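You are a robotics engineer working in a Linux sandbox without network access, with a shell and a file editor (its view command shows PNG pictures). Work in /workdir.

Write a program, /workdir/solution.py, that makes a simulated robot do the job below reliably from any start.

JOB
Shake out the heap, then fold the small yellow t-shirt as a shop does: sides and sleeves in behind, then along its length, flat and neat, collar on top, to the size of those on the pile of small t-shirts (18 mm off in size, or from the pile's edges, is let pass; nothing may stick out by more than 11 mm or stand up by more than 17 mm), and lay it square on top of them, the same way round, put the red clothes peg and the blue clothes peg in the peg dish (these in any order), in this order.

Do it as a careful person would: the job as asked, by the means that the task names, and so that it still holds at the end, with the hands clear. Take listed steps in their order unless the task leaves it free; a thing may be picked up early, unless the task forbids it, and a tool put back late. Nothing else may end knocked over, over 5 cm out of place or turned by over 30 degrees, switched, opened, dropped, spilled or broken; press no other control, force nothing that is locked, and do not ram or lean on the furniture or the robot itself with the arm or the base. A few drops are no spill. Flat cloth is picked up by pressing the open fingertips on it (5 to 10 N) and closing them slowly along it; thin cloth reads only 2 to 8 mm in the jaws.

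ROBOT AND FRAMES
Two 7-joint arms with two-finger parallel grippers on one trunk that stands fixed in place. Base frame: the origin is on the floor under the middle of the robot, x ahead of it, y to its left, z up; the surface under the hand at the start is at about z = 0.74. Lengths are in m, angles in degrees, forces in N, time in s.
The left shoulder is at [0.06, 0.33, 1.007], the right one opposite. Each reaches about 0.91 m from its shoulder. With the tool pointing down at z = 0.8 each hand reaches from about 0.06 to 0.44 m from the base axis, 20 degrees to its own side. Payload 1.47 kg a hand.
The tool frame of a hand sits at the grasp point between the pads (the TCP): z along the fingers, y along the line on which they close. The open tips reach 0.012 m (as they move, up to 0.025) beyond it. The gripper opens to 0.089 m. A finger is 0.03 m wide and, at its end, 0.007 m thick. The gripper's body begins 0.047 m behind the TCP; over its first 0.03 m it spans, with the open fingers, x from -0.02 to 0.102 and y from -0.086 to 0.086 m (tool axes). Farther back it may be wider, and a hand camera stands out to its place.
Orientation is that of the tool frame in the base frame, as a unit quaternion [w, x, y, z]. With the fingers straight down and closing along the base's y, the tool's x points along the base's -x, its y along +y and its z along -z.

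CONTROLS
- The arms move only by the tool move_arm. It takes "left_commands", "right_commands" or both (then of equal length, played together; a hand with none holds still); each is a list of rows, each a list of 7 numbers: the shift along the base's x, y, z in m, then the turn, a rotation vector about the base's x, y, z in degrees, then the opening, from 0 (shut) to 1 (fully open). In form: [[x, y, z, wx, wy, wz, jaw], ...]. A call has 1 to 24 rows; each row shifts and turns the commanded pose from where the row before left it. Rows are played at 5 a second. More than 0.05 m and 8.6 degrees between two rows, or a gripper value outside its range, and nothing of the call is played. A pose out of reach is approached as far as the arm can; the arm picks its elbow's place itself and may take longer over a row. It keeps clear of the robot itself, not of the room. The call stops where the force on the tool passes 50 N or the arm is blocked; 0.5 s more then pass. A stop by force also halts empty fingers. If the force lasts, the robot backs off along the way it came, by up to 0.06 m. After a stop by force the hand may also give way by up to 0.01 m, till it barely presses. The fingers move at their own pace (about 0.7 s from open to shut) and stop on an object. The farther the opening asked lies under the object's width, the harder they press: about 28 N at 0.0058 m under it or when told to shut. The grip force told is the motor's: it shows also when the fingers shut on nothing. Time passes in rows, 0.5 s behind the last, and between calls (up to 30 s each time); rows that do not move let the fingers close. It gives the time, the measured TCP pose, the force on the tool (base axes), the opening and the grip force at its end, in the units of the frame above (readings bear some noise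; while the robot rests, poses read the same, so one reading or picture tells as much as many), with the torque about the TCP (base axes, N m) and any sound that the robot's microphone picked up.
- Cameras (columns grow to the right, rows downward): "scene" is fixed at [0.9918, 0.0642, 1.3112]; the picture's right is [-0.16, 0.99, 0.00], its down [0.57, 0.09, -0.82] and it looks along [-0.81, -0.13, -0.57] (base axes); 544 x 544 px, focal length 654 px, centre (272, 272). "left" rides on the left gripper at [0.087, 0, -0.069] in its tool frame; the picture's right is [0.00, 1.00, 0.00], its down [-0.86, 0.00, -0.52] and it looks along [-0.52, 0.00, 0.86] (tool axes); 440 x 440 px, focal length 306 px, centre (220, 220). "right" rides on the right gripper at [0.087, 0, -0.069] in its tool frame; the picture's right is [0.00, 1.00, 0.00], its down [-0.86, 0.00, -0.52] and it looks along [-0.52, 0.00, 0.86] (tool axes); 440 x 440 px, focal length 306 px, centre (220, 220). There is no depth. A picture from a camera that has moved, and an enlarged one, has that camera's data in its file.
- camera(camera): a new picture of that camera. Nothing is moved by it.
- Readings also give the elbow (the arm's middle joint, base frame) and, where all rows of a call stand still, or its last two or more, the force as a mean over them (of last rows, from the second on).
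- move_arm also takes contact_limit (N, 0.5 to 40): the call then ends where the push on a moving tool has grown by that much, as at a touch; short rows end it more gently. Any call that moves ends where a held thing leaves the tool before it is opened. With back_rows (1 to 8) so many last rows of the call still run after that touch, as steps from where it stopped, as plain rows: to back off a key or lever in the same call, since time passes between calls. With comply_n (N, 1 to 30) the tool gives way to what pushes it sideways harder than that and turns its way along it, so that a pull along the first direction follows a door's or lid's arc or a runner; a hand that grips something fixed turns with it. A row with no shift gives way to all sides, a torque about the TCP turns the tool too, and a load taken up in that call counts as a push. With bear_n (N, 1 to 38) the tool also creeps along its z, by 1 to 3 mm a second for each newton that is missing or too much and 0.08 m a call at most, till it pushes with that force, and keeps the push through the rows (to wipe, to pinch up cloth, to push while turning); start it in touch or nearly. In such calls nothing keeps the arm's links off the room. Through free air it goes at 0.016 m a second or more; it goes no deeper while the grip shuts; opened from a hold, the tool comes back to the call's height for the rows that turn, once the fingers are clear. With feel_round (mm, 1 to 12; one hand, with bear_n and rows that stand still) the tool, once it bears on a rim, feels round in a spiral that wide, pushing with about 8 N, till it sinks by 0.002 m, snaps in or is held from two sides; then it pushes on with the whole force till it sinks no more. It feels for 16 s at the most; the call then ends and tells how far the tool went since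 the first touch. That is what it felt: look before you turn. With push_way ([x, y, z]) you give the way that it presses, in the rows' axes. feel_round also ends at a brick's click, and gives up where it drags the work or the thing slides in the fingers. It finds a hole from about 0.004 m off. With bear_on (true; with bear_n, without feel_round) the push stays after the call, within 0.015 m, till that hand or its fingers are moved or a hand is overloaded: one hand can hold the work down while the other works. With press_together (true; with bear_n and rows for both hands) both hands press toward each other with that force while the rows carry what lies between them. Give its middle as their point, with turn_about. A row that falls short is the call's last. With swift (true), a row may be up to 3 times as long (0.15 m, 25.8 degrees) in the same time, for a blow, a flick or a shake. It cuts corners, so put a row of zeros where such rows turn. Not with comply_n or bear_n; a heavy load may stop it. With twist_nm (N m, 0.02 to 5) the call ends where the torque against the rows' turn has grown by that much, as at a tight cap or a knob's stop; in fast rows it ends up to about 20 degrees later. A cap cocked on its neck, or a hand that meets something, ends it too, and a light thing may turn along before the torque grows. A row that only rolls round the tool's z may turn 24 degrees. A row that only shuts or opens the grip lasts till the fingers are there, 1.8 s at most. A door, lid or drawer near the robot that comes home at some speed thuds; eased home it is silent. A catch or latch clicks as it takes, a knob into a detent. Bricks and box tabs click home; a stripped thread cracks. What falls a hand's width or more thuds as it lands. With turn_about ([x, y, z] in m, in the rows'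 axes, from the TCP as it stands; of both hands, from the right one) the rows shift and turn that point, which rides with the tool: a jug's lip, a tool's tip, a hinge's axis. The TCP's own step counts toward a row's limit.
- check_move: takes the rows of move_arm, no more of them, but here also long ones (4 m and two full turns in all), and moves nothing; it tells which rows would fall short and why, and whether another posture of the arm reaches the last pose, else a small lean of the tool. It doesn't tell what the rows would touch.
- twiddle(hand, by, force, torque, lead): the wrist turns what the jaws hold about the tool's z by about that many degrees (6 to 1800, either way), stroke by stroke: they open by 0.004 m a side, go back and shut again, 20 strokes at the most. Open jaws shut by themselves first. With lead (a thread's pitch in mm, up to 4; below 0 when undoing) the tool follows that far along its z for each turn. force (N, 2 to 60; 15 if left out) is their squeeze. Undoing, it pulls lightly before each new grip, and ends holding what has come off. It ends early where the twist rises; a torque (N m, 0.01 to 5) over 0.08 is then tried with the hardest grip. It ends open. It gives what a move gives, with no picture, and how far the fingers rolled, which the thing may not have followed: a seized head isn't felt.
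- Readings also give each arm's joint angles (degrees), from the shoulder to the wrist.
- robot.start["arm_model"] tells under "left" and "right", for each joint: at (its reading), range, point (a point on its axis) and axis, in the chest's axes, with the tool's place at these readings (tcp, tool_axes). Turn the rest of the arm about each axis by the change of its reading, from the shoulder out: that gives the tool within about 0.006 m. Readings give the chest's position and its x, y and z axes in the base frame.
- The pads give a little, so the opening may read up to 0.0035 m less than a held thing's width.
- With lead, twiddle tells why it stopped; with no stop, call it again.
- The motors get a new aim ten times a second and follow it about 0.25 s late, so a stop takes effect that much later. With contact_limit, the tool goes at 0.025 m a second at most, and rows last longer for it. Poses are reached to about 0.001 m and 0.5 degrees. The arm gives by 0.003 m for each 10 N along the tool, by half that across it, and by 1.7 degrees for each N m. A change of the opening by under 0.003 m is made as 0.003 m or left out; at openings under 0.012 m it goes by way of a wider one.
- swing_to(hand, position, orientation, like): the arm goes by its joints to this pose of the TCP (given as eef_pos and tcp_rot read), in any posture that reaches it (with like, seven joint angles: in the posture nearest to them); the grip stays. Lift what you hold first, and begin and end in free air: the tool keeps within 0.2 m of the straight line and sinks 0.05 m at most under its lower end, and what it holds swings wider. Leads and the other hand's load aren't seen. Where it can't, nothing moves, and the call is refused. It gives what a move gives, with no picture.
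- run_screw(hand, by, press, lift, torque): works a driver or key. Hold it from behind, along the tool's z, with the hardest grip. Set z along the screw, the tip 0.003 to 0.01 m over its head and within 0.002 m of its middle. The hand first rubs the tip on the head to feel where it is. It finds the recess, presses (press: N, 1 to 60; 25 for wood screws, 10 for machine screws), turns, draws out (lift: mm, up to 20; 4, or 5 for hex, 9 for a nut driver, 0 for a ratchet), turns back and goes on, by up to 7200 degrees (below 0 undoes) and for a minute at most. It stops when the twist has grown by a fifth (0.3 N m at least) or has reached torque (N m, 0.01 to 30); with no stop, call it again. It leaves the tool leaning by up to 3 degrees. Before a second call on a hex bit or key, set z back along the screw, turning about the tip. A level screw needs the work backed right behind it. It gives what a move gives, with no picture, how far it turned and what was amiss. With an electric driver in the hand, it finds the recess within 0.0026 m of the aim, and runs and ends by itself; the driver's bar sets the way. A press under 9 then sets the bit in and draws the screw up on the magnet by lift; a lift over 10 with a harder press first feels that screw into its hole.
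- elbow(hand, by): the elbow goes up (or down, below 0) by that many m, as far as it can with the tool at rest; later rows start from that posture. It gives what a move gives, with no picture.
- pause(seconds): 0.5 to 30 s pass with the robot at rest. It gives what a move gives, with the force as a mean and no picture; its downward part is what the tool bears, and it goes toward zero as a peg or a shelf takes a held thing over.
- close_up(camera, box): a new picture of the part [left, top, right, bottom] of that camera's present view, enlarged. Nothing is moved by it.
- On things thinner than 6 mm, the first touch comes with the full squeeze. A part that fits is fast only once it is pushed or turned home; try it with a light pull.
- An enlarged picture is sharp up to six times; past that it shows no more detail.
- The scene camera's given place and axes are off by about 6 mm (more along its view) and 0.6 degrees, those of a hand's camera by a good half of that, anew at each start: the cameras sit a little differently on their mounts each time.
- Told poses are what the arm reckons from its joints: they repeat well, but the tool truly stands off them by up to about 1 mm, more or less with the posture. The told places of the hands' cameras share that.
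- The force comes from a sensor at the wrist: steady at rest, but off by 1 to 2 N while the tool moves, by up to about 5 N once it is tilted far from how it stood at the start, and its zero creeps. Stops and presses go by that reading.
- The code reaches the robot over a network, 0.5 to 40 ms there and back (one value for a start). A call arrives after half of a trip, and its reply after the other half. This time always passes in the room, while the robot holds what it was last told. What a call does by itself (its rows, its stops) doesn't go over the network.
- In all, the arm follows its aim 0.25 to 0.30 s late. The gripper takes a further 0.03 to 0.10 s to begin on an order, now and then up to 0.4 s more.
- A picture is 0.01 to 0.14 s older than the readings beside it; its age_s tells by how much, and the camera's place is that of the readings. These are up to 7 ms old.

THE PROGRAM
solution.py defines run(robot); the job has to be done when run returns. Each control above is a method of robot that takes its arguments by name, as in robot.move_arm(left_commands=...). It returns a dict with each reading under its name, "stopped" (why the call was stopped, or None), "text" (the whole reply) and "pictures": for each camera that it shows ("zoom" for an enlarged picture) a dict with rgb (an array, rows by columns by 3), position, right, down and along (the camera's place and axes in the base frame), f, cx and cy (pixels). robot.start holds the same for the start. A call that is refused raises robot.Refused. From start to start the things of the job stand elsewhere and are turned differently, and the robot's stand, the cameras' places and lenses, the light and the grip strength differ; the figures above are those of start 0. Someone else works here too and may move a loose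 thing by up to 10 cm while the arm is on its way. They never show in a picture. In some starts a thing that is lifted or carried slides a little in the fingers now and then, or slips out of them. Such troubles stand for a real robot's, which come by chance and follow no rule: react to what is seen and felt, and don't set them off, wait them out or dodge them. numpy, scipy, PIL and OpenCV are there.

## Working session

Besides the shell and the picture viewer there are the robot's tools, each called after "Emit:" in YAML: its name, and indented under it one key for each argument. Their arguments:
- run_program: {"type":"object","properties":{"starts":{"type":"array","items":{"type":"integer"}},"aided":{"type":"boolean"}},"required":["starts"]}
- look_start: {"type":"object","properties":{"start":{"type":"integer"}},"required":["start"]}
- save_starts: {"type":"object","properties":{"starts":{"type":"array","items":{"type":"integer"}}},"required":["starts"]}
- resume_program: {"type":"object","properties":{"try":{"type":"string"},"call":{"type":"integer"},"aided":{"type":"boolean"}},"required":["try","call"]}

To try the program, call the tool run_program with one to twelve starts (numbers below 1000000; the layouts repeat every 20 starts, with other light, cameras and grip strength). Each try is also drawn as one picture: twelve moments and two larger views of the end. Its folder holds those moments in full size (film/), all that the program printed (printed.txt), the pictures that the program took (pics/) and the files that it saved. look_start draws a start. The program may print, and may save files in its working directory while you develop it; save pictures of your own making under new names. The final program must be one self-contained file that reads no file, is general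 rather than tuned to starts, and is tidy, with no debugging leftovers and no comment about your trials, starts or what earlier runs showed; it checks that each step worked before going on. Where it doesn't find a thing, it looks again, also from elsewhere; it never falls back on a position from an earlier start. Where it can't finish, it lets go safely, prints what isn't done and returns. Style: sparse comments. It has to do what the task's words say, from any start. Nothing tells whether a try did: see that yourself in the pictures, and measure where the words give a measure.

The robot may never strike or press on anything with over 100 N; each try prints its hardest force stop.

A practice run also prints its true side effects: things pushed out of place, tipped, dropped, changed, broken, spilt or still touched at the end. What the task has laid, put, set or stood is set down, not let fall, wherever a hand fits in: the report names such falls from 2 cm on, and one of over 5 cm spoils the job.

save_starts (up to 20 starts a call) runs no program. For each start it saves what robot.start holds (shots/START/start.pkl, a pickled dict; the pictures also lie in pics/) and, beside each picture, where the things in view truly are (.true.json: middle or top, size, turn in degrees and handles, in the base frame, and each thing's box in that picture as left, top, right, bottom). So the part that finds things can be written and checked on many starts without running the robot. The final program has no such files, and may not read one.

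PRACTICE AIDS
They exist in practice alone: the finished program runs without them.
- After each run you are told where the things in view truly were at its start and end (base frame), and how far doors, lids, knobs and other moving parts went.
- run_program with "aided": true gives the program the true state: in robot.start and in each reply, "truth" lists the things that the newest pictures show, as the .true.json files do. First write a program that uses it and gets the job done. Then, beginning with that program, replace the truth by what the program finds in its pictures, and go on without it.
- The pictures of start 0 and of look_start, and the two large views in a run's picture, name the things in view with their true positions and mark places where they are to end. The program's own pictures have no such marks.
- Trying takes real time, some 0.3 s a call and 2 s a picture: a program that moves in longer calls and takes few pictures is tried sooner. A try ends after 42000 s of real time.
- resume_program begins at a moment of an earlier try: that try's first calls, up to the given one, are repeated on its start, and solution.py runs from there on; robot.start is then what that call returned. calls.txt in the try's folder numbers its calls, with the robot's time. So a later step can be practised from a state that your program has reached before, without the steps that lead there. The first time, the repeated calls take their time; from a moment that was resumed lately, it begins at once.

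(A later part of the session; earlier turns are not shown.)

```bash
cd /workdir; cat w/vis.py w/arms.py
```

```text
RES = 0.002
WOOD = np.array([185., 140., 98.])
GX, GY, GN = 1.15, 0.45, (520, 720)


def cell(xy):
    xy = np.asarray(xy, float)
    return np.stack([GY - xy[..., 1], GX - xy[..., 0]], -1) / RES


def place(uv):
    uv = np.asarray(uv, float)
    return np.stack([GX - uv[..., 1] * RES, GY - uv[..., 0] * RES], -1)


GRID = place(np.dstack(np.meshgrid(np.arange(GN[1]), np.arange(GN[0]))))


def filled(outline):
    return cv2.fillPoly(np.zeros(GN, 'u1'), [cv2.convexHull(cell(outline).round().astype('i4'))], 1)


def disc(r):
    n = 2 * int(round(r / RES)) + 1
    return cv2.getStructuringElement(cv2.MORPH_ELLIPSE, (n, n))


def opened(mask, r):
    return cv2.morphologyEx(mask.astype('u1'), cv2.MORPH_OPEN, disc(r))


def closed(mask, r):
    return cv2.morphologyEx(mask.astype('u1'), cv2.MORPH_CLOSE, disc(r))


def blobs(mask, least=0.):
    """The filled outlines of a mask, largest first."""
    found = cv2.findContours(mask.astype('u1'), cv2.RETR_EXTERNAL, cv2.CHAIN_APPROX_NONE)[0]
    found = sorted((c for c in found if cv2.contourArea(c) * RES ** 2 > least), key=cv2.contourArea, reverse=True)
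    return [Blob(c) for c in found[:8]]


class Blob:
    def __init__(self, contour):
        self.mask = cv2.drawContours(np.zeros(GN, 'u1'), [contour], -1, 1, -1)
        self.edge = place(contour[:, 0])
        self.points = place(np.argwhere(self.mask)[:, ::-1])
        self.centre = self.points.mean(0)
        self.area = len(self.points) * RES ** 2

    def turn(self, r):
        """How sharply the outline turns outward at each of its points, seen over a length r."""
        n = int(r / RES / 1.1)
        back, ahead = self.edge - np.roll(self.edge, n, 0), np.roll(self.edge, -n, 0) - self.edge
        return wrap(angle(ahead.T) - angle(back.T))

    def inside(self, xy, inset):
        """A place just inside the outline near xy, and the way that leads outward from it."""
        rim = self.edge[np.argmin(norm(self.edge - xy, axis=1))]
        out = unit(rim - self.points[norm(self.points - rim, axis=1) < 0.04].mean(0))
        return rim - inset * out, out

    def tip(self, toward):
        """The corner that lies far out in a direction."""
        return self.edge[np.argmax(self.edge @ toward + 0.0005 * self.turn(0.025))]

    def flap(self):
        """The corner of a square flap, as a cuff makes it: the inner end of a straight stretch between two corners."""
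        whole = blobs(filled(self.edge))[0]
        turn, n = whole.turn(0.035), len(whole.edge)
        gap = np.array([norm(self.edge - p, axis=1).min() for p in whole.edge])
        best = -1e9, 0, 0
        for i in range(n):
            for j in range(i + 36, i + 50):
                run = np.arange(i, j) % n
                bow = np.abs((whole.edge[run] - whole.edge[i]) @ leftof(unit(whole.edge[j % n] - whole.edge[i])))
                best = max(best, (turn[i] + turn[j % n] - 6000 * (bow + gap[run]).mean(), i, j % n))
        end = min(whole.edge[list(best[1:])], key=lambda p: norm(p - whole.centre))
        return self.edge[np.argmax(self.turn(0.018) - 3000 * norm(self.edge - end, axis=1))]

    def hem(self):
        """The two corners of a square end as wide as the shirt's body, if one faces the robot."""
        best, some = (0,), self.points[::3]
        for u in map(way, range(-60, 61, 2)):
            along, across = some @ u, some @ leftof(u)
            start = np.percentile(along, 1)
            band = across[along < start + 0.12]
            width = np.ptp(np.percentile(band, [0.5, 99.5]))
            fill = 3 * len(band) * RES ** 2 / (0.122 * width)
            if 0.27 < width < 0.385 and fill > best[0]:
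                best = fill, u, start
        if best[0] < 0.95 or self.area < 0.1:
            return None
        _, u, start = best
        rim = self.edge[self.edge @ u < start + 0.12]
        return [rim[np.argmax(rim @ (side * leftof(u) - u))] for side in (1, -1)]

    def flank(self, origin, u, side, stations):
        """How far the outline lies from an axis, to one side of it, at stations along it."""
        along, out = (self.edge - origin) @ u, side * (self.edge - origin) @ leftof(u)
        return np.array([out[np.abs(along - s) < 0.004].max(initial=-1) for s in stations])

    def frame(self, guess):
        """Middle, axis (the one nearest to a guess), length and width of a rectangular thing."""
        chords = np.roll(self.edge, -5, 0) - np.roll(self.edge, 5, 0)
        slopes = angle(chords.T)
        mean = np.degrees(np.angle(np.exp(4j * np.radians(slopes)).sum())) / 4
        for _ in range(3):
            off = wrap(slopes - mean, 90)
            mean += np.sum(off[np.abs(off) < 15]) / max(1, np.sum(np.abs(off) < 15))
        u = way(guess + wrap(mean - guess, 90))
        ends = []
        for e in (u, leftof(u)):
            stations = np.linspace(*np.percentile((self.points - self.centre) @ leftof(e), [12, 88]), 15)
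            ends.append([np.median(self.flank(self.centre, leftof(e), side, stations)) for side in (-1, 1)])
        (front, back), (left, right) = ends
        return self.centre + (front - back) / 2 * u + (left - right) / 2 * leftof(u), u, front + back, left + right

    def long_axis(self):
        return np.linalg.eigh(np.cov(self.points.T))[1][:, 1]


def grown(mask, r):
    return cv2.distanceTransform((mask == 0).astype('u1'), cv2.DIST_L2, 3) * RES <= r


def smooth(values, weight, r, doubt=1e-3):
    """The local mean of values over the places that have weight."""
    def blur(a):
        small = cv2.resize(a.astype('f4'), None, fx=0.25, fy=0.25, interpolation=cv2.INTER_AREA)
        return cv2.resize(cv2.GaussianBlur(small, (0, 0), r / RES / 4), GN[::-1])
    return blur(values * weight) / (blur(weight) + doubt)


def laid(pic, image, height):
    """A camera's image as it falls on a level plane."""
    ray = np.dstack([GRID, np.full(GN, TABLE + height)]) - pic['position']
    depth = np.maximum(ray @ pic['along'], 1e-3)
    u = pic['cx'] + pic['f'] * (ray @ pic['right']) / depth - 0.5
    v = pic['cy'] + pic['f'] * (ray @ pic['down']) / depth - 0.5
    return cv2.remap(image, u.astype('f4'), v.astype('f4'), cv2.INTER_LINEAR)


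def tall_things(views):
    """Where two views from above agree best on a plane well above the table."""
    grains = []
    for view in views:
        grey = np.log(np.asarray(view.pic['rgb'], 'f4')[..., 1:].mean(2) + 8)
        grains.append(cv2.GaussianBlur(grey, (0, 0), 1) - cv2.GaussianBlur(grey, (0, 0), 3))
        grains[-1][3 * len(grey) // 4:] = 0
    heights, match = np.arange(-0.03, 0.13, 0.005), []
    for height in heights:
        a, b = (laid(view.pic, grain, height) for view, grain in zip(views, grains))
        match.append(cv2.GaussianBlur(a * b, (0, 0), 6) / (cv2.GaussianBlur(a * a + b * b, (0, 0), 6) / 2 + 2e-5))
    sure, height = np.max(match, 0) > 0.55, heights[np.argmax(match, 0)]
    known = [grown(v.sure, 0.04) | grown(opened(v.colours['teal'], 0.01), 0.02) for v in views]
    raised = sure & (height > np.median(height[sure]) + 0.055) & ~np.any(known, 0)
    return [filled(b.edge) for b in blobs(closed(opened(raised, 0.006), 0.03), 0.0012)]


class Room:
    """Tells how far places lie from what stands on the table; things: a mask for each height."""

    def __init__(self, things):
        depth = lambda mask: cv2.distanceTransform(mask.astype('u1'), cv2.DIST_L2, 3) * RES
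        self.maps = {height: depth(mask == 0) - depth(mask) for height, mask in things.items()}

    def gap(self, points):
        points = np.atleast_2d(points)
        col, row = np.clip(cell(points[:, :2]), 0, (GN[1] - 1, GN[0] - 1)).astype(int).T
        return min(np.maximum(far[row, col], points[:, 2] - TABLE - height).min() for height, far in self.maps.items())

    def hand_gap(self, nib, rot):
        return self.gap(nib + rot.apply(HULL))


class View:
    """A picture laid out on a level plane, with its colours sorted."""

    def __init__(self, pic, height=0.005):
        self.pic = pic
        rgb = cv2.GaussianBlur(np.asarray(pic['rgb'], 'f4'), (0, 0), 0.7)
        flat = laid(pic, np.dstack([rgb, np.ones(rgb.shape[:2], 'f4')]), height)
        self.seen = flat[..., 3] > 0.999
        self.rgb = flat[..., :3] * self.seen[..., None]
        r, g, b = np.moveaxis(self.rgb + 1, 2, 0)
        woody = (r > g) & (g > b) & (b > 0.55 * g) & (g > 60) & (r > 1.15 * b)
        wood = np.median(self.rgb[woody], axis=0) if woody.sum() > 500 else WOOD
        hue = (g - b) / np.maximum(r - b, 8) - (wood[1] - wood[2]) / (wood[0] - wood[2])
        rich = wood[2] / wood[1] - b / g
        warm = (r > g * 0.97) & (r > 1.25 * b) & (g > 18)
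        dim = np.clip(1 - g / wood[1], 0, 1)
        self.sure = opened(warm & (hue + 0.45 * rich - 0.22 * dim > 0.2) & (hue > 0.08) & (rich > 0.22), 0.004)
        bare = woody & (np.abs(hue) < 0.06) & (r < 252) & ~grown(self.sure, 0.03)
        hue = hue - smooth(hue, bare, 0.05)
        soft = cv2.GaussianBlur(hue, (0, 0), 1.5)
        # Overexposed wood looks yellowish, so there the cloth has to outdo the wood around it.
        glare = woody & (r > 250) & (rich < 0.05) & (g < 235) & ~grown(self.sure, 0.06)
        bar = 0.028 + (r > 248) * 2 * smooth(np.maximum(hue, 0), glare, 0.05, 0.04)
        plain = (hue + 0.45 * rich - 0.22 * dim > 0.08) & (hue > 0.055) & (rich > 0.06)
        shiny = (soft > bar) & (hue > 0.6 * bar) & (dim < 0.1)
        self.yellow = warm & (plain & grown(self.sure, 0.03) | shiny & grown(self.sure, 0.12))
        self.wood = woody & ~self.yellow
        r, g, b = np.moveaxis((self.rgb + 4) * (WOOD / wood) * (wood[1] / WOOD[1]), 2, 0)
        self.colours = {'green': (g > 1.08 * r) & (g > 1.14 * b) & (g > 0.25 * wood[1]),
                        'teal': (g > 1.25 * r) & (b > 0.86 * g) & (b < 1.22 * g),
                        'blue': (b > 1.25 * g) & (b > 1.3 * r),
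                        'red': (r > 1.9 * g) & (r > 1.9 * b) & ((b > 0.55 * g) | (r > 2.6 * g)) & (r > 0.25 * wood[0]),
                        'pale': rich < -0.14}

    def shirt(self):
        cloth = closed(self.yellow, 0.002)
        cloth |= closed(cloth, 0.03) & grown(self.motif(), 0.006)
        found = blobs(opened(cloth, 0.004), 0.004)
        return max(found, key=lambda b: self.sure[b.mask > 0].sum(), default=None)

    def motif(self):
        return (self.colours['pale'] | self.colours['red']) & ~self.colours['teal'] & ~self.colours['green']

    def things(self, colour, least, most=1.):
        mask = closed(self.colours[colour], 0.004) & ~closed(self.sure, 0.04 * (colour in ('red', 'blue')))
        return [b for b in blobs(opened(mask, 0.002), least) if b.area < most]

    def table_edge(self, xy):
        """How far ahead the table begins, on the robot's side of xy."""
        (left, top), (right, _) = cell([xy + [-0.14, 0.12], xy - [0, 0.12]]).astype(int)
        light = cv2.blur(np.log(self.rgb[top:, left:right] + 10), (5, 3))
        valid = self.seen[top:, left:right]
        change = np.abs(light[:-7] - light[7:]).max(2) * (valid[:-7] & valid[7:])
        change = np.percentile(change, 30, axis=1)
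        first = np.argmax(change > min(0.12, 0.5 * change.max()))
        return place([0, top + first + 6])[0]


class Unfinished(Exception):
    pass


class Arms:
    """Moves the hands; places are those of the shut fingertips."""

    def __init__(self, robot):
        self.robot = robot
        self.now = robot.start
        self.jaw = {h: 1. for h in HANDS}
        self.grip = {}
        self.room = None

    def rot(self, hand):
        return Rot.from_quat(np.roll(self.now[hand + '_tcp_rot'], -1))

    def nib(self, hand):
        return np.array(self.now[hand + '_eef_pos']) + NIB * self.rot(hand).apply(UP)

    def force(self, hand):
        return np.array(self.now[hand + '_force'])

    def holding(self, hands):
        return [h for h in hands if self.now[h + '_width'] > 0.0009]

    def there(self, hand, nib, slack=0.012):
        return norm(self.nib(hand) - nib) < slack

    def play(self, rows, **options):
        for i in range(0, len(next(iter(rows.values()))), 24):
            part = {h + '_commands': np.array(r[i:i + 24], float).tolist() for h, r in rows.items()}
            self.now = self.robot.move_arm(**part, **options)
            for h in rows:
                self.jaw[h] = part[h + '_commands'][-1][6]
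            if self.now['stopped']:
                return False
        return True

    def move(self, paths, step=0.048, **options):
        """paths: for each hand a list of (nib, orientation, opening); what is left out stays."""
        last = {h: (self.nib(h), self.rot(h), self.jaw[h]) for h in paths}
        rows = {h: [] for h in paths}
        turn = 8.4 * min(2.5, max(1, step / 0.048))
        for stops in zip(*paths.values()):
            legs, n = {}, 1
            for h, stop in zip(paths, stops):
                p0, r0, j0 = last[h]
                p1, r1, j1 = last[h] = [*stop, *last[h][len(stop):]]
                spin = (r1 * r0.inv()).as_rotvec(degrees=True)
                shift = p1 - p0 - NIB * (r1.apply(UP) - r0.apply(UP))
                n = max(n, int(np.ceil(max(norm(shift) / step, norm(spin) / turn) - 1e-6)))
                legs[h] = shift, spin, j0, j1
            for h, (shift, spin, j0, j1) in legs.items():
                rows[h] += [[*shift / n, *spin / n, j] for j in np.linspace(j0, j1, n + 1)[1:]]
        return self.play(rows, swift=step > 0.049, **options)

    def swing(self, hand, nib, rot):
        self.now = self.robot.swing_to(hand=hand, position=(nib - NIB * rot.apply(UP)).tolist(),
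                                       orientation=np.roll(rot.as_quat(), 1).tolist(), like=POSTURE[hand])

    def askew(self, hand):
        """How far the elbow has strayed sideways from above the line between shoulder and wrist."""
        wrist = self.nib(hand) - 0.27 * self.rot(hand).apply(UP)
        return abs((self.now[hand + '_elbow'] - SHOULDER[hand])[:2] @ leftof(way(azimuth(hand, wrist))))

    def travel(self, poses):
        """Takes empty hands to (nib, orientation, opening), clear of what lies on the table."""
        def path(hand):
            start, (nib, rot, jaw) = self.nib(hand), poses[hand]
            turn = (rot * self.rot(hand).inv()).as_rotvec()
            vias = [(np.maximum(start + share * (nib - start), [-1, -2, TABLE + 0.135]), Rot.from_rotvec(share * turn) * self.rot(hand))
                    for share in (0.2, 0.85)]
            return vias + [(nib, rot, jaw)]
        for hands in (list(poses), *([h] for h in poses)):
            hands = [h for h in hands if not self.there(h, poses[h][0], 0.02) or self.jaw[h] != poses[h][2]
                     or (poses[h][1] * self.rot(h).inv()).magnitude() > 0.08]
            if hands:
                self.move({h: path(h) for h in hands}, 0.11)
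        for hand in poses:
            if self.askew(hand) > 0.1 or self.now[hand + '_elbow'][1] > SHOULDER['left'][1]:
                self.raise_elbow(hand)
        return all(self.there(h, poses[h][0], 0.02) for h in poses)

    def raise_elbow(self, hand):
        try:
            self.now = self.robot.elbow(hand=hand, by=0.2)
        except self.robot.Refused:
            pass

    def above(self, hand, nib):
        rot = reaching(hand, nib, self.grip[hand])
        return next(nib + z * UP for z in np.arange(0, 0.2, 0.01) if self.room.hand_gap(nib + z * UP, rot) > 0.002 or z > 0.11)

    def carry(self, paths, step=0.048):
        """Takes held cloth through places, above what stands there; tells whether every hand still holds it."""
        paths = {h: [self.above(h, p) for p in path] for h, path in paths.items()}
        for _ in range(3):
            self.move({h: [(p, reaching(h, p, self.grip[h])) for p in path] for h, path in paths.items()}, step)
            if len(self.holding(paths)) < len(paths):
                return False
            if all(self.there(h, path[-1], 0.02) for h, path in paths.items()) \
                    or any(word in (self.now['stopped'] or '') for word in ('force', 'blocked')):
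                break
            passed = min(np.argmin(norm(np.array(path) - self.nib(h), axis=1)) for h, path in paths.items())
            paths = {h: path[min(passed + 1, len(path) - 1):] for h, path in paths.items()}
        return True

    def pinch(self, targets, width=0.04, lift=0.03, toward=np.zeros(2)):
        """targets: for each hand a place and an orientation. The finger that lies toward a given way stays put."""
        poses = {}
        short = NIB + 0.030 - np.sqrt(0.055 ** 2 - (width / 2 - 0.0089) ** 2)
        for h, (nib, rot) in targets.items():
            self.grip[h] = rot
            rise = np.abs(rot.inv().apply(UP)[:2]) @ (0.012, width / 2)
            poses[h] = nib + (0.002 + rise) * UP + short * rot.apply(UP), rot
        if not self.travel({h: (p + 0.07 * UP, r, width / FULL) for h, (p, r) in poses.items()}):
            return False
        self.move({h: [(p + z * UP, r) for z in (0.04, 0.018, 0.004, 0)] for h, (p, r) in poses.items()})
        if not all(self.there(h, p, 0.014) for h, (p, r) in poses.items()):
            self.release(targets)
            return False
        rows = {}
        for h in targets:
            trim = np.clip((self.force(h)[2] - 5) * 0.0003, -0.0015, 0.006)
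            rock = 0.0012 * way(heading_of(self.grip[h]))
            rows[h] = [[*rock * (-1) ** k + 0.0053 * toward * (k < 3), trim * (k == 0), 0, 0, 0, width / FULL * max(0, 1 - (k + 1) / 4)]
                       for k in range(8)] + [[0, 0, lift / 3, 0, 0, 0, 0], [0, 0, lift * 2 / 3, 0, 0, 0, 0]]
        self.play(rows)
        if len(self.holding(targets)) < len(targets):
            self.move({h: [(np.r_[self.nib(h)[:2], p[2] + 0.008],)] for h, (p, r) in poses.items()})
            self.release(targets)
            return False
        return True

    def release(self, hands, away=np.zeros(2)):
        steps = (0.001, 0.0015), (0.002, 0.002), (0.008, 0.003), (0.02, 0.02), (0, 0.045)
        self.play({h: [[*far * away, up, 0, 0, 0, 0.3] for far, up in steps] for h in hands})

    def shake(self, hands, size):
        self.play({h: [[0, 0, -size, 0, 0, 0, 0], [0] * 7, [0, 0, size, 0, 0, 0, 0], [0] * 7] * 2 for h in hands},
                  swift=True)
        return len(self.holding(hands)) == len(hands)
```

```bash
cd /workdir; sed -n 1,340p w/job.py
```

```text
class Job:
    def __init__(self, robot):
        self.robot, self.arms = robot, Arms(robot)
        self.steps = self.gaze = 0
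        self.rest = {'left': (np.array([0.6, 0.27, 1.06]), facing(0), 1.),
                     'right': (np.array([0.45, -0.28, 1.24]), facing(0, 33), 1.)}
        self.things = {height: np.zeros(GN, 'u1') for height in (0.012, 0.03, 0.1)}
        self.pile_home = self.load = None

    # Looking

    def look(self, height=0.005):
        return View(self.robot.camera(camera='right')['pictures']['right'], height)

    def peek(self, xy, height, distance):
        """A view from straight above a place."""
        rot = facing(self.gaze, 31.3)
        nib = at(xy - 0.05 * distance * way(self.gaze), height + distance) - rot.apply([0.087, 0, -0.069 - NIB])
        self.arms.travel({'right': (nib, reaching('right', nib, rot), 1.)})
        return self.look(height)

    def find(self, name, pick, places, height, distance=0.4):
        """Looks from place to place until a thing lies in the middle of the view."""
        for xy in places:
            for _ in range(3):
                self.view = self.peek(np.asarray(xy, float), height, distance)
                thing = pick(self.view)
                if thing is None:
                    break
                if norm(thing.centre - xy) < 0.12 * distance:
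                    return thing
                xy = thing.centre
        raise Unfinished(f'{name} was not found')

    def park(self, hands=HANDS):
        self.arms.travel({h: self.rest[h] for h in hands})
        for hand in hands:
            joints = self.arms.now[hand + '_joint angles']
            if not self.arms.there(hand, self.rest[hand][0], 0.03) or np.abs(np.subtract(joints, POSTURE[hand])).max() > 80:
                self.arms.swing(hand, *self.rest[hand][:2])

    def let_go(self):
        """Sets down what the hands hold and draws them back."""
        arms = self.arms
        for hand in HANDS:
            if arms.jaw[hand] < 0.2 and arms.holding([hand]):
                arms.move({hand: [(at(arms.nib(hand), 0.01),)]}, 0.02, contact_limit=5)
            arms.release([hand])
        arms.travel(self.rest)

    def home(self):
        """Takes both hands back and looks at the shirt."""
        self.park()
        self.view = self.look()
        self.note(self.view)
        self.shirt = self.view.shirt() or self.find('the yellow t-shirt', View.shirt, around(self.base + [0.2, 0], 0.2), 0.005, 0.55)
        self.arms.room = self.chart()

    def note(self, view):
        """Adds the dish and the pegs to the things that are kept clear of."""
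        for colour, height, least, most in (('teal', 0.03, 0.002, 0.02), ('blue', 0.012, 0.0003, 0.003), ('red', 0.012, 0.0003, 0.003)):
            for thing in view.things(colour, least, most):
                if thing.centre[0] > self.edge and thing.centre[1] > self.pile[1] + 0.2:
                    self.things[height] |= thing.mask

    def chart(self, *places):
        """The room that is left by the things, by the pile and by further places for the pile."""
        piles = [filled(corners(*pose, *self.size)) for pose in ((self.pile, self.pile_axis), *places)]
        return Room({**self.things, PILE: np.max(piles, 0)})

    def find_pile(self, places):
        if self.load:
            middle, u, *_ = self.packet(places[0], angle(self.pile_axis) + self.load[1], PILE)
            self.pile_axis = way(angle(u) - self.load[1])
            self.pile = middle - self.load[0] @ [self.pile_axis, leftof(self.pile_axis)]
        else:
            top = self.find('the pile', lambda v: next(iter(v.things('green', 0.01)), None), places, PILE - 0.004)
            self.pile, self.pile_axis, *size = top.frame(0)
            if not self.pile_home:
                self.size = np.add(size, (0.009, 0.006))
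        self.arms.room = self.chart()
        say('pile', self.pile, angle(self.pile_axis), self.size)

    def packet(self, near, guess, base=0.):
        """Middle, axis (from fold to collar), length and width of the folded shirt."""
        self.shirt = self.find('the folded t-shirt', View.shirt, around(near, 0.2), base + 0.012)
        middle, u, _, width = self.shirt.frame(guess)
        along = (self.shirt.edge - middle)[np.abs((self.shirt.edge - middle) @ leftof(u)) < 0.075] @ u
        back, front = np.median(along[along < 0]), np.percentile(along[along > 0], 95)
        say('packet', middle + (front + back) / 2 * u, angle(u), front - back, width)
        return middle + (front + back) / 2 * u, u, front - back, width

    def survey(self):
        for hand in HANDS:
            self.arms.swing(hand, *self.rest[hand][:2])
        heap = self.find('the yellow t-shirt', View.shirt, around(np.array([0.5, -0.27]), 0.22), 0.005, 0.56)
        views = [self.view] + [self.peek(np.array([x, heap.centre[1] + y]), 0.005, 0.52) for x, y in ((0.61, 0.15), (0.69, 0.24))]
        self.edge = views[0].table_edge(heap.centre)
        self.find_pile([b.centre for b in views[0].things('green', 0.004)[:1]] + around(heap.centre - [0, 0.35], 0.2))
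        for mask in tall_things(views[1:]):
            self.things[0.1] |= mask
        for view in views[:2]:
            self.note(view)
        self.arms.room = self.chart()
        self.base, self.bearing = self.site()
        self.rest['left'][0][:] = 0.56, self.base[1] + 0.44, 1.02
        self.rest['right'][0][:2] = self.base + [0.05, -0.03]
        say('survey', heap.centre, self.edge, self.base, angle(self.bearing))
        self.home()

    # Choosing places

    def site(self):
        """Where the shirt is to lie flat: the middle of its hem, and its axis."""
        def pose(y, turn):
            return np.array([max(0.385, self.edge + 0.018 + 0.175 * abs(way(turn)[1])), y]), way(turn)

        def cost(y, turn):
            origin, u = pose(y, turn)
            spot = lambda along, out, height=0.: at(origin + along * u + out * leftof(u), height)
            crowded = beyond(*(0.035 - self.arms.room.gap(spot(along, side * out)) for along, out in OUTLINE for side in (1, -1)),
                             0.01 - self.arms.room.gap([spot(along, 0.27, 0.07) for along in (0.33, 0.39)]))
            strained = beyond(span('left', spot(0, -0.16)) - 0.82, spot(0, 0.175)[1] + 0.06,
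                              norm(spot(0.43, 0.16, 0.41) - SHOULDER['left']) - 0.895)
            return crowded + strained + 0.1 * abs(y + 0.24) + 0.0005 * abs(turn)
        return pose(*cheapest(cost, np.arange(-0.36, -0.15, 0.01), range(-15, 16, 3)))

    def stand(self, hand, xy, heading, least=0):
        """The pinch nearest to that asked for at which the hand fits between the other things."""
        if (np.abs([self.pile_axis, leftof(self.pile_axis)] @ (xy - self.pile)) < self.size / 2 - 0.035).all():
            return at(xy, PILE), facing(*stance(hand, xy, heading, least))
        for shift, turn, lean in DODGES:
            nib = at(np.maximum(xy + shift * unit(self.shirt.centre - xy), [self.edge + 0.02, -2]), 0)
            rot = facing(*stance(hand, nib, heading + turn, max(least, lean)))
            if self.arms.room.hand_gap(nib, rot) > 0.007:
                break
        say('  stand', hand, xy, shift, turn, lean)
        return nib, rot

    def strain(self, middle, u):
        """By how much a pile at that place is out of reach of two hands that lay the shirt on it."""
        left = middle + HOLD * leftof(u)
        return beyond(norm(at(left + 0.135 * u, 0.28) - SHOULDER['left']) - 0.883, span('left', left - 0.1 * u) - 0.815,
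                      0.34 - span('right', middle - HOLD * leftof(u) - 0.1 * u))

    def berth(self):
        """Places and axes for the pile and, beside it, for the folded shirt, where both hands reach them."""
        def pile_cost(x, y, turn):
            shift = [x, y] - self.pile
            return norm(shift) + 0.6 * abs(shift @ way((turn + angle(self.pile_axis)) / 2)) + 0.002 * abs(turn - angle(self.pile_axis)) \
                + 20 * self.strain(np.array([x, y]), way(turn)) + 2 * beyond(y + 0.46)

        def shirt_cost(x, y, turn):
            middle, u = np.array([x, y]), way(turn)
            hands = {h: at(middle + 0.11 * u + side * HOLD * leftof(u), 0) for h, side in zip(HANDS, (1, -1))}
            outline = corners(middle, u, *self.size)
            outline = np.vstack([outline + share * (np.roll(outline, 1, 0) - outline) for share in (0, 0.25, 0.5, 0.75)])
            return 0.05 * norm(middle - self.shirt.centre) + 0.0003 * abs(turn - pile_turn) + beyond(
                0.035 - room.gap(np.c_[outline, np.full(16, TABLE)]), span('left', hands['left']) - 0.73,
                *(0.02 - room.hand_gap(hands[h], rot) for h, rot in outward(hands['left'], leftof(u)).items()))
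        *pile, pile_turn = cheapest(pile_cost, self.edge + np.arange(0.115, 0.35, 0.015), np.arange(-0.6, -0.35, 0.01), range(0, 26, 5))
        room = self.chart((np.array(pile), way(pile_turn)))
        *shirt, shirt_turn = cheapest(shirt_cost, np.arange(max(0.48, self.edge + 0.16), 0.66, 0.02), np.arange(-0.28, -0.1, 0.01), (0, 10, 20))
        say('berth', np.array(pile), pile_turn, np.array(shirt), shirt_turn, shirt_cost(*shirt, shirt_turn))
        return (np.array(pile), pile_turn), (np.array(shirt), shirt_turn + 180)

    # Shaking out

    def trail(self, hand):
        """Lays the hanging shirt down in a line that ends near the robot, to the left."""
        end, length = self.base + [0.04, 0.17], 0.55 if hand == 'right' else 0.25
        self.arms.grip[hand] = facing(-20)
        if self.arms.carry({hand: [at(end + length * LINE, 0.6)]}, 0.08):
            self.arms.carry({hand: [at(end + (length - 0.05) * LINE, 0.54), at(end + 0.03 * LINE, 0.05), at(end, 0.012)]}, 0.06)
        self.arms.release([hand])

    def shake_out(self, corner, bite):
        arms = self.arms
        xy, out = self.shirt.inside(corner, bite)
        hand = 'right' if stretch('right', at(xy, 0.03), facing(azimuth('right', xy), 44)) < 0.625 else 'left'
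        if not arms.pinch({hand: self.stand(hand, xy, natural(hand, xy, angle(out)))}, 0.045):
            return None
        held = arms.carry({hand: [at(arms.nib(hand), 0.2)]}, 0.1)
        arms.grip[hand] = facing(0)
        if held and arms.carry({hand: [at(self.base + [0.18, -0.06 if hand == 'right' else 0.08], 0.62)]}, 0.1) \
                and arms.shake([hand], 0.09):
            self.trail(hand)
            return 'line'
        arms.release([hand])
        return 'heap'

    def landing(self, middle, across, gap):
        """The place nearest to middle at which both hands come down clear of other things."""
        def cost(*shift):
            total = norm(shift)
            for hand, side in zip(HANDS, (-1, 1)):
                nib = at(middle + shift + side * across * gap / 2, 0.012)
                total += 8 * beyond(0.015 - self.arms.room.hand_gap(nib, reaching(hand, nib, self.arms.grip[hand])), span(hand, nib) - 0.84)
            return total
        return middle if cost(0, 0) == 0 else middle + cheapest(cost, (-0.03, 0, 0.03), np.arange(-0.08, 0.05, 0.02))

    def spread(self, tips, bite, middle, across, drag, hang, travel):
        """Holds the shirt taut by two corners, shakes it and lays it down, the hands ending at middle."""
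        arms = self.arms
        spots = [self.shirt.inside(tip, bite)[0] for tip in tips]
        grips = {h: self.stand(h, xy, natural(h, xy, angle(spots[1] - spots[0]))) for h, xy in zip(HANDS, spots)}
        line = grips['right'][0] - grips['left'][0]
        if norm(line) < 0.22 or any(span(h, nib) > 0.86 for h, (nib, _) in grips.items()):
            return 'heap'
        if not arms.pinch(grips):
            return None
        for h in HANDS:
            arms.grip[h] = facing(np.clip(wrap(heading_of(arms.grip[h]) + angle(across) - angle(line)), -130, 110))
        gap = min(norm(line) - 0.03, 0.41)

        def both(stops, step=0.048):
            return arms.carry({h: [at(xy + side * across * gap / 2, z) for xy, z in stops]
                               for h, side in zip(HANDS, (-1, 1))}, step)

        room = next((t for t in np.arange(travel, 0.2, -0.01)
                     if norm(at(middle - t * drag - across * gap / 2, hang) - SHOULDER['left']) < 0.895), 0.2)
        fling = drag[0] < 0 and room < travel - 0.015
        high = [(middle - (room - (0.2 if fling else 0.13 * (drag[0] < 0))) * drag, hang + 0.07)]
        held, pull = both(high, 0.08), 0
        for _ in range(7):
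            pull = (arms.force('left') - arms.force('right'))[:2] @ across / 2
            if not held or pull > 0.9:
                break
            gap += 0.016
            held = both(high)
        gap -= max(0, pull - 1) * 0.004
        end = self.landing(middle, across, gap) if drag[0] > 0 else middle
        begin = end - room * drag
        say('gap', gap, pull, 'travel', room, fling, end - middle)
        down = [(end - 0.04 * drag, 0.04), (end, 0.012)]
        held = held and arms.shake(HANDS, 0.06)
        if held and fling:
            # Where the arms are too short, the shirt is swung forward and set down at the end of its swing.
            swing = [(0.137, 0.07), (0.078, 0.07), (0.02, 0.07), (0.012, 0.04), (0.025, -0.015)]
            held = both([(begin + back * drag, hang + z) for back, z in swing] + down, 0.07)
        elif held:
            held = both([(begin, hang + 0.02)]) and both([(begin + 0.01 * drag, hang)] + down, 0.055)
        if held:
            arms.release(HANDS)
            return 'spread'
        keeper = arms.holding(HANDS)[:1]
        self.park([h for h in HANDS if h not in keeper])
        for hand in keeper:
            self.trail(hand)
        return 'line' if keeper else 'heap'

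    def align(self, side, stations, expected):
        """Moves the shirt's axis so that one flank lies at the expected distance from it."""
        seen = self.shirt.flank(self.origin, self.axis, side, stations)
        if (seen < 0).sum() < len(seen) / 2:
            slope, shift = theilslopes(side * (seen - expected)[seen > 0], stations[seen > 0], method='joint')[:2]
            self.origin = self.origin + shift * leftof(self.axis)
            self.axis = unit(self.axis + slope * leftof(self.axis))

    def extent(self):
        """Moves the origin to the hem and tells how far the collar lies from it."""
        along, across = (self.shirt.edge - self.origin) @ self.axis, (self.shirt.edge - self.origin) @ leftof(self.axis)
        near = along[(np.abs(across) < 0.08) & (along < along.mean())]
        hem = np.median(near) if len(near) else along.min()
        self.origin = self.origin + hem * self.axis
        return along.max() - hem

    def lies_flat(self, hem):
        """Sets the shirt's axis from its hem and tells whether it lies open and flat."""
        shirt = self.shirt
        self.origin, self.axis = np.mean(hem, 0), leftof(unit(hem[1] - hem[0]))
        for _ in range(2):
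            sides = [shirt.flank(self.origin, self.axis, side, WAIST) for side in (1, -1)]
            self.half = np.median(np.mean(sides, 0))
            self.align(1, WAIST, np.mean(sides, 0))
        length = self.extent()
        points = shirt.points - self.origin
        collar = points[points @ self.axis > length - 0.03].mean(0)
        askew = collar @ leftof(self.axis)
        sleeves = min(shirt.flank(self.origin, self.axis, side, np.linspace(0.3, 0.38, 5)).max() for side in (1, -1))
        self.axis = unit(self.axis + 0.6 * askew / length * leftof(self.axis))
        say('flat', self.origin, angle(self.axis), 'area', shirt.area, 'len', length, 'half', self.half, 'askew', askew, 'sleeves', sleeves)
        return shirt.area > 0.153 and length > 0.44 and abs(askew) < 0.03 and sleeves > self.half + 0.008

    def flatten(self, state):
        """Works the shirt open until it lies flat, back up, with the hem toward the robot."""
        misses = lays = lines = 0
        while True:
            shirt, bite = self.shirt, 0.011 + 0.008 * misses
            hem = None if state in ('heap', 'line') else shirt.hem()
            flat = hem and self.lies_flat(hem)
            face_up = hem and (self.view.motif() & (cv2.erode(shirt.mask, disc(0.06)) > 0)).sum() > 80 and (flat or lays)
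            say('STATE', state, 'hem', hem, 'flat', flat, 'face_up', face_up, 'area', shirt.area)
            if flat and not face_up and norm(self.origin - self.base) < 0.05 and self.axis @ self.bearing > 0.97:
                return
            self.steps += 1
            if self.steps > STEPS:
                raise Unfinished('the t-shirt would not lie flat')
            slant = way(-76)
            by_sleeves = np.array([max(0.67, self.edge + 0.38), self.base[1] - 0.01]), slant, leftof(slant), 0.31, 0.33
            if face_up:
                done = self.shake_out(shirt.tip(way(-70)), bite)
            elif hem and lays < 3:
                u = self.bearing
                done = self.spread(hem, bite + 0.006, self.base + 0.012 * u, -leftof(u), -u, 0.41, 0.43)
                done = 'laid' if done == 'spread' else done
            elif state == 'line':
                done = self.spread([shirt.tip(-LINE), shirt.tip(LINE)], bite, *by_sleeves)
            elif state == 'spread' and np.ptp(shirt.edge @ leftof(slant)) > 0.21:
                done = self.spread([shirt.tip(-slant), shirt.tip(way(-128))], bite, *by_sleeves)
                done = 'again' if done == 'spread' else done
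            elif state == 'heap':
                done = self.shake_out(shirt.flap() if shirt.area < 0.045 else shirt.tip(way(100)), bite + 0.012)
            else:
                done = self.shake_out(shirt.tip(way(-76 if lines % 3 == 2 else 104)), bite)
                lines += done is not None
            misses = (misses + 1) % 4 if done is None else 0
            lays = lays + 1 if done == 'laid' else lays if done is None else 0
            state = done or state
            self.home()

    # Folding

    def crease(self, along):
        """How far from the shirt's axis a side is folded; the hem half is narrower, to hide behind the front."""
        return self.size[1] / 2 - 0.006 + 0.008 * along / 0.42

    def excess(self, side):
        out = self.shirt.flank(self.origin, self.axis, side, SIDE) - self.crease(SIDE)
        return out[SIDE < 0.13].max(), out[SIDE > 0.27].max()

    def lay_over(self, paths, step, away):
        arms = self.arms
        if not arms.carry(paths, step):
            for hand in arms.holding(paths):
                arms.carry({hand: paths[hand][-2:]}, step)
        arms.release(paths, away)
```

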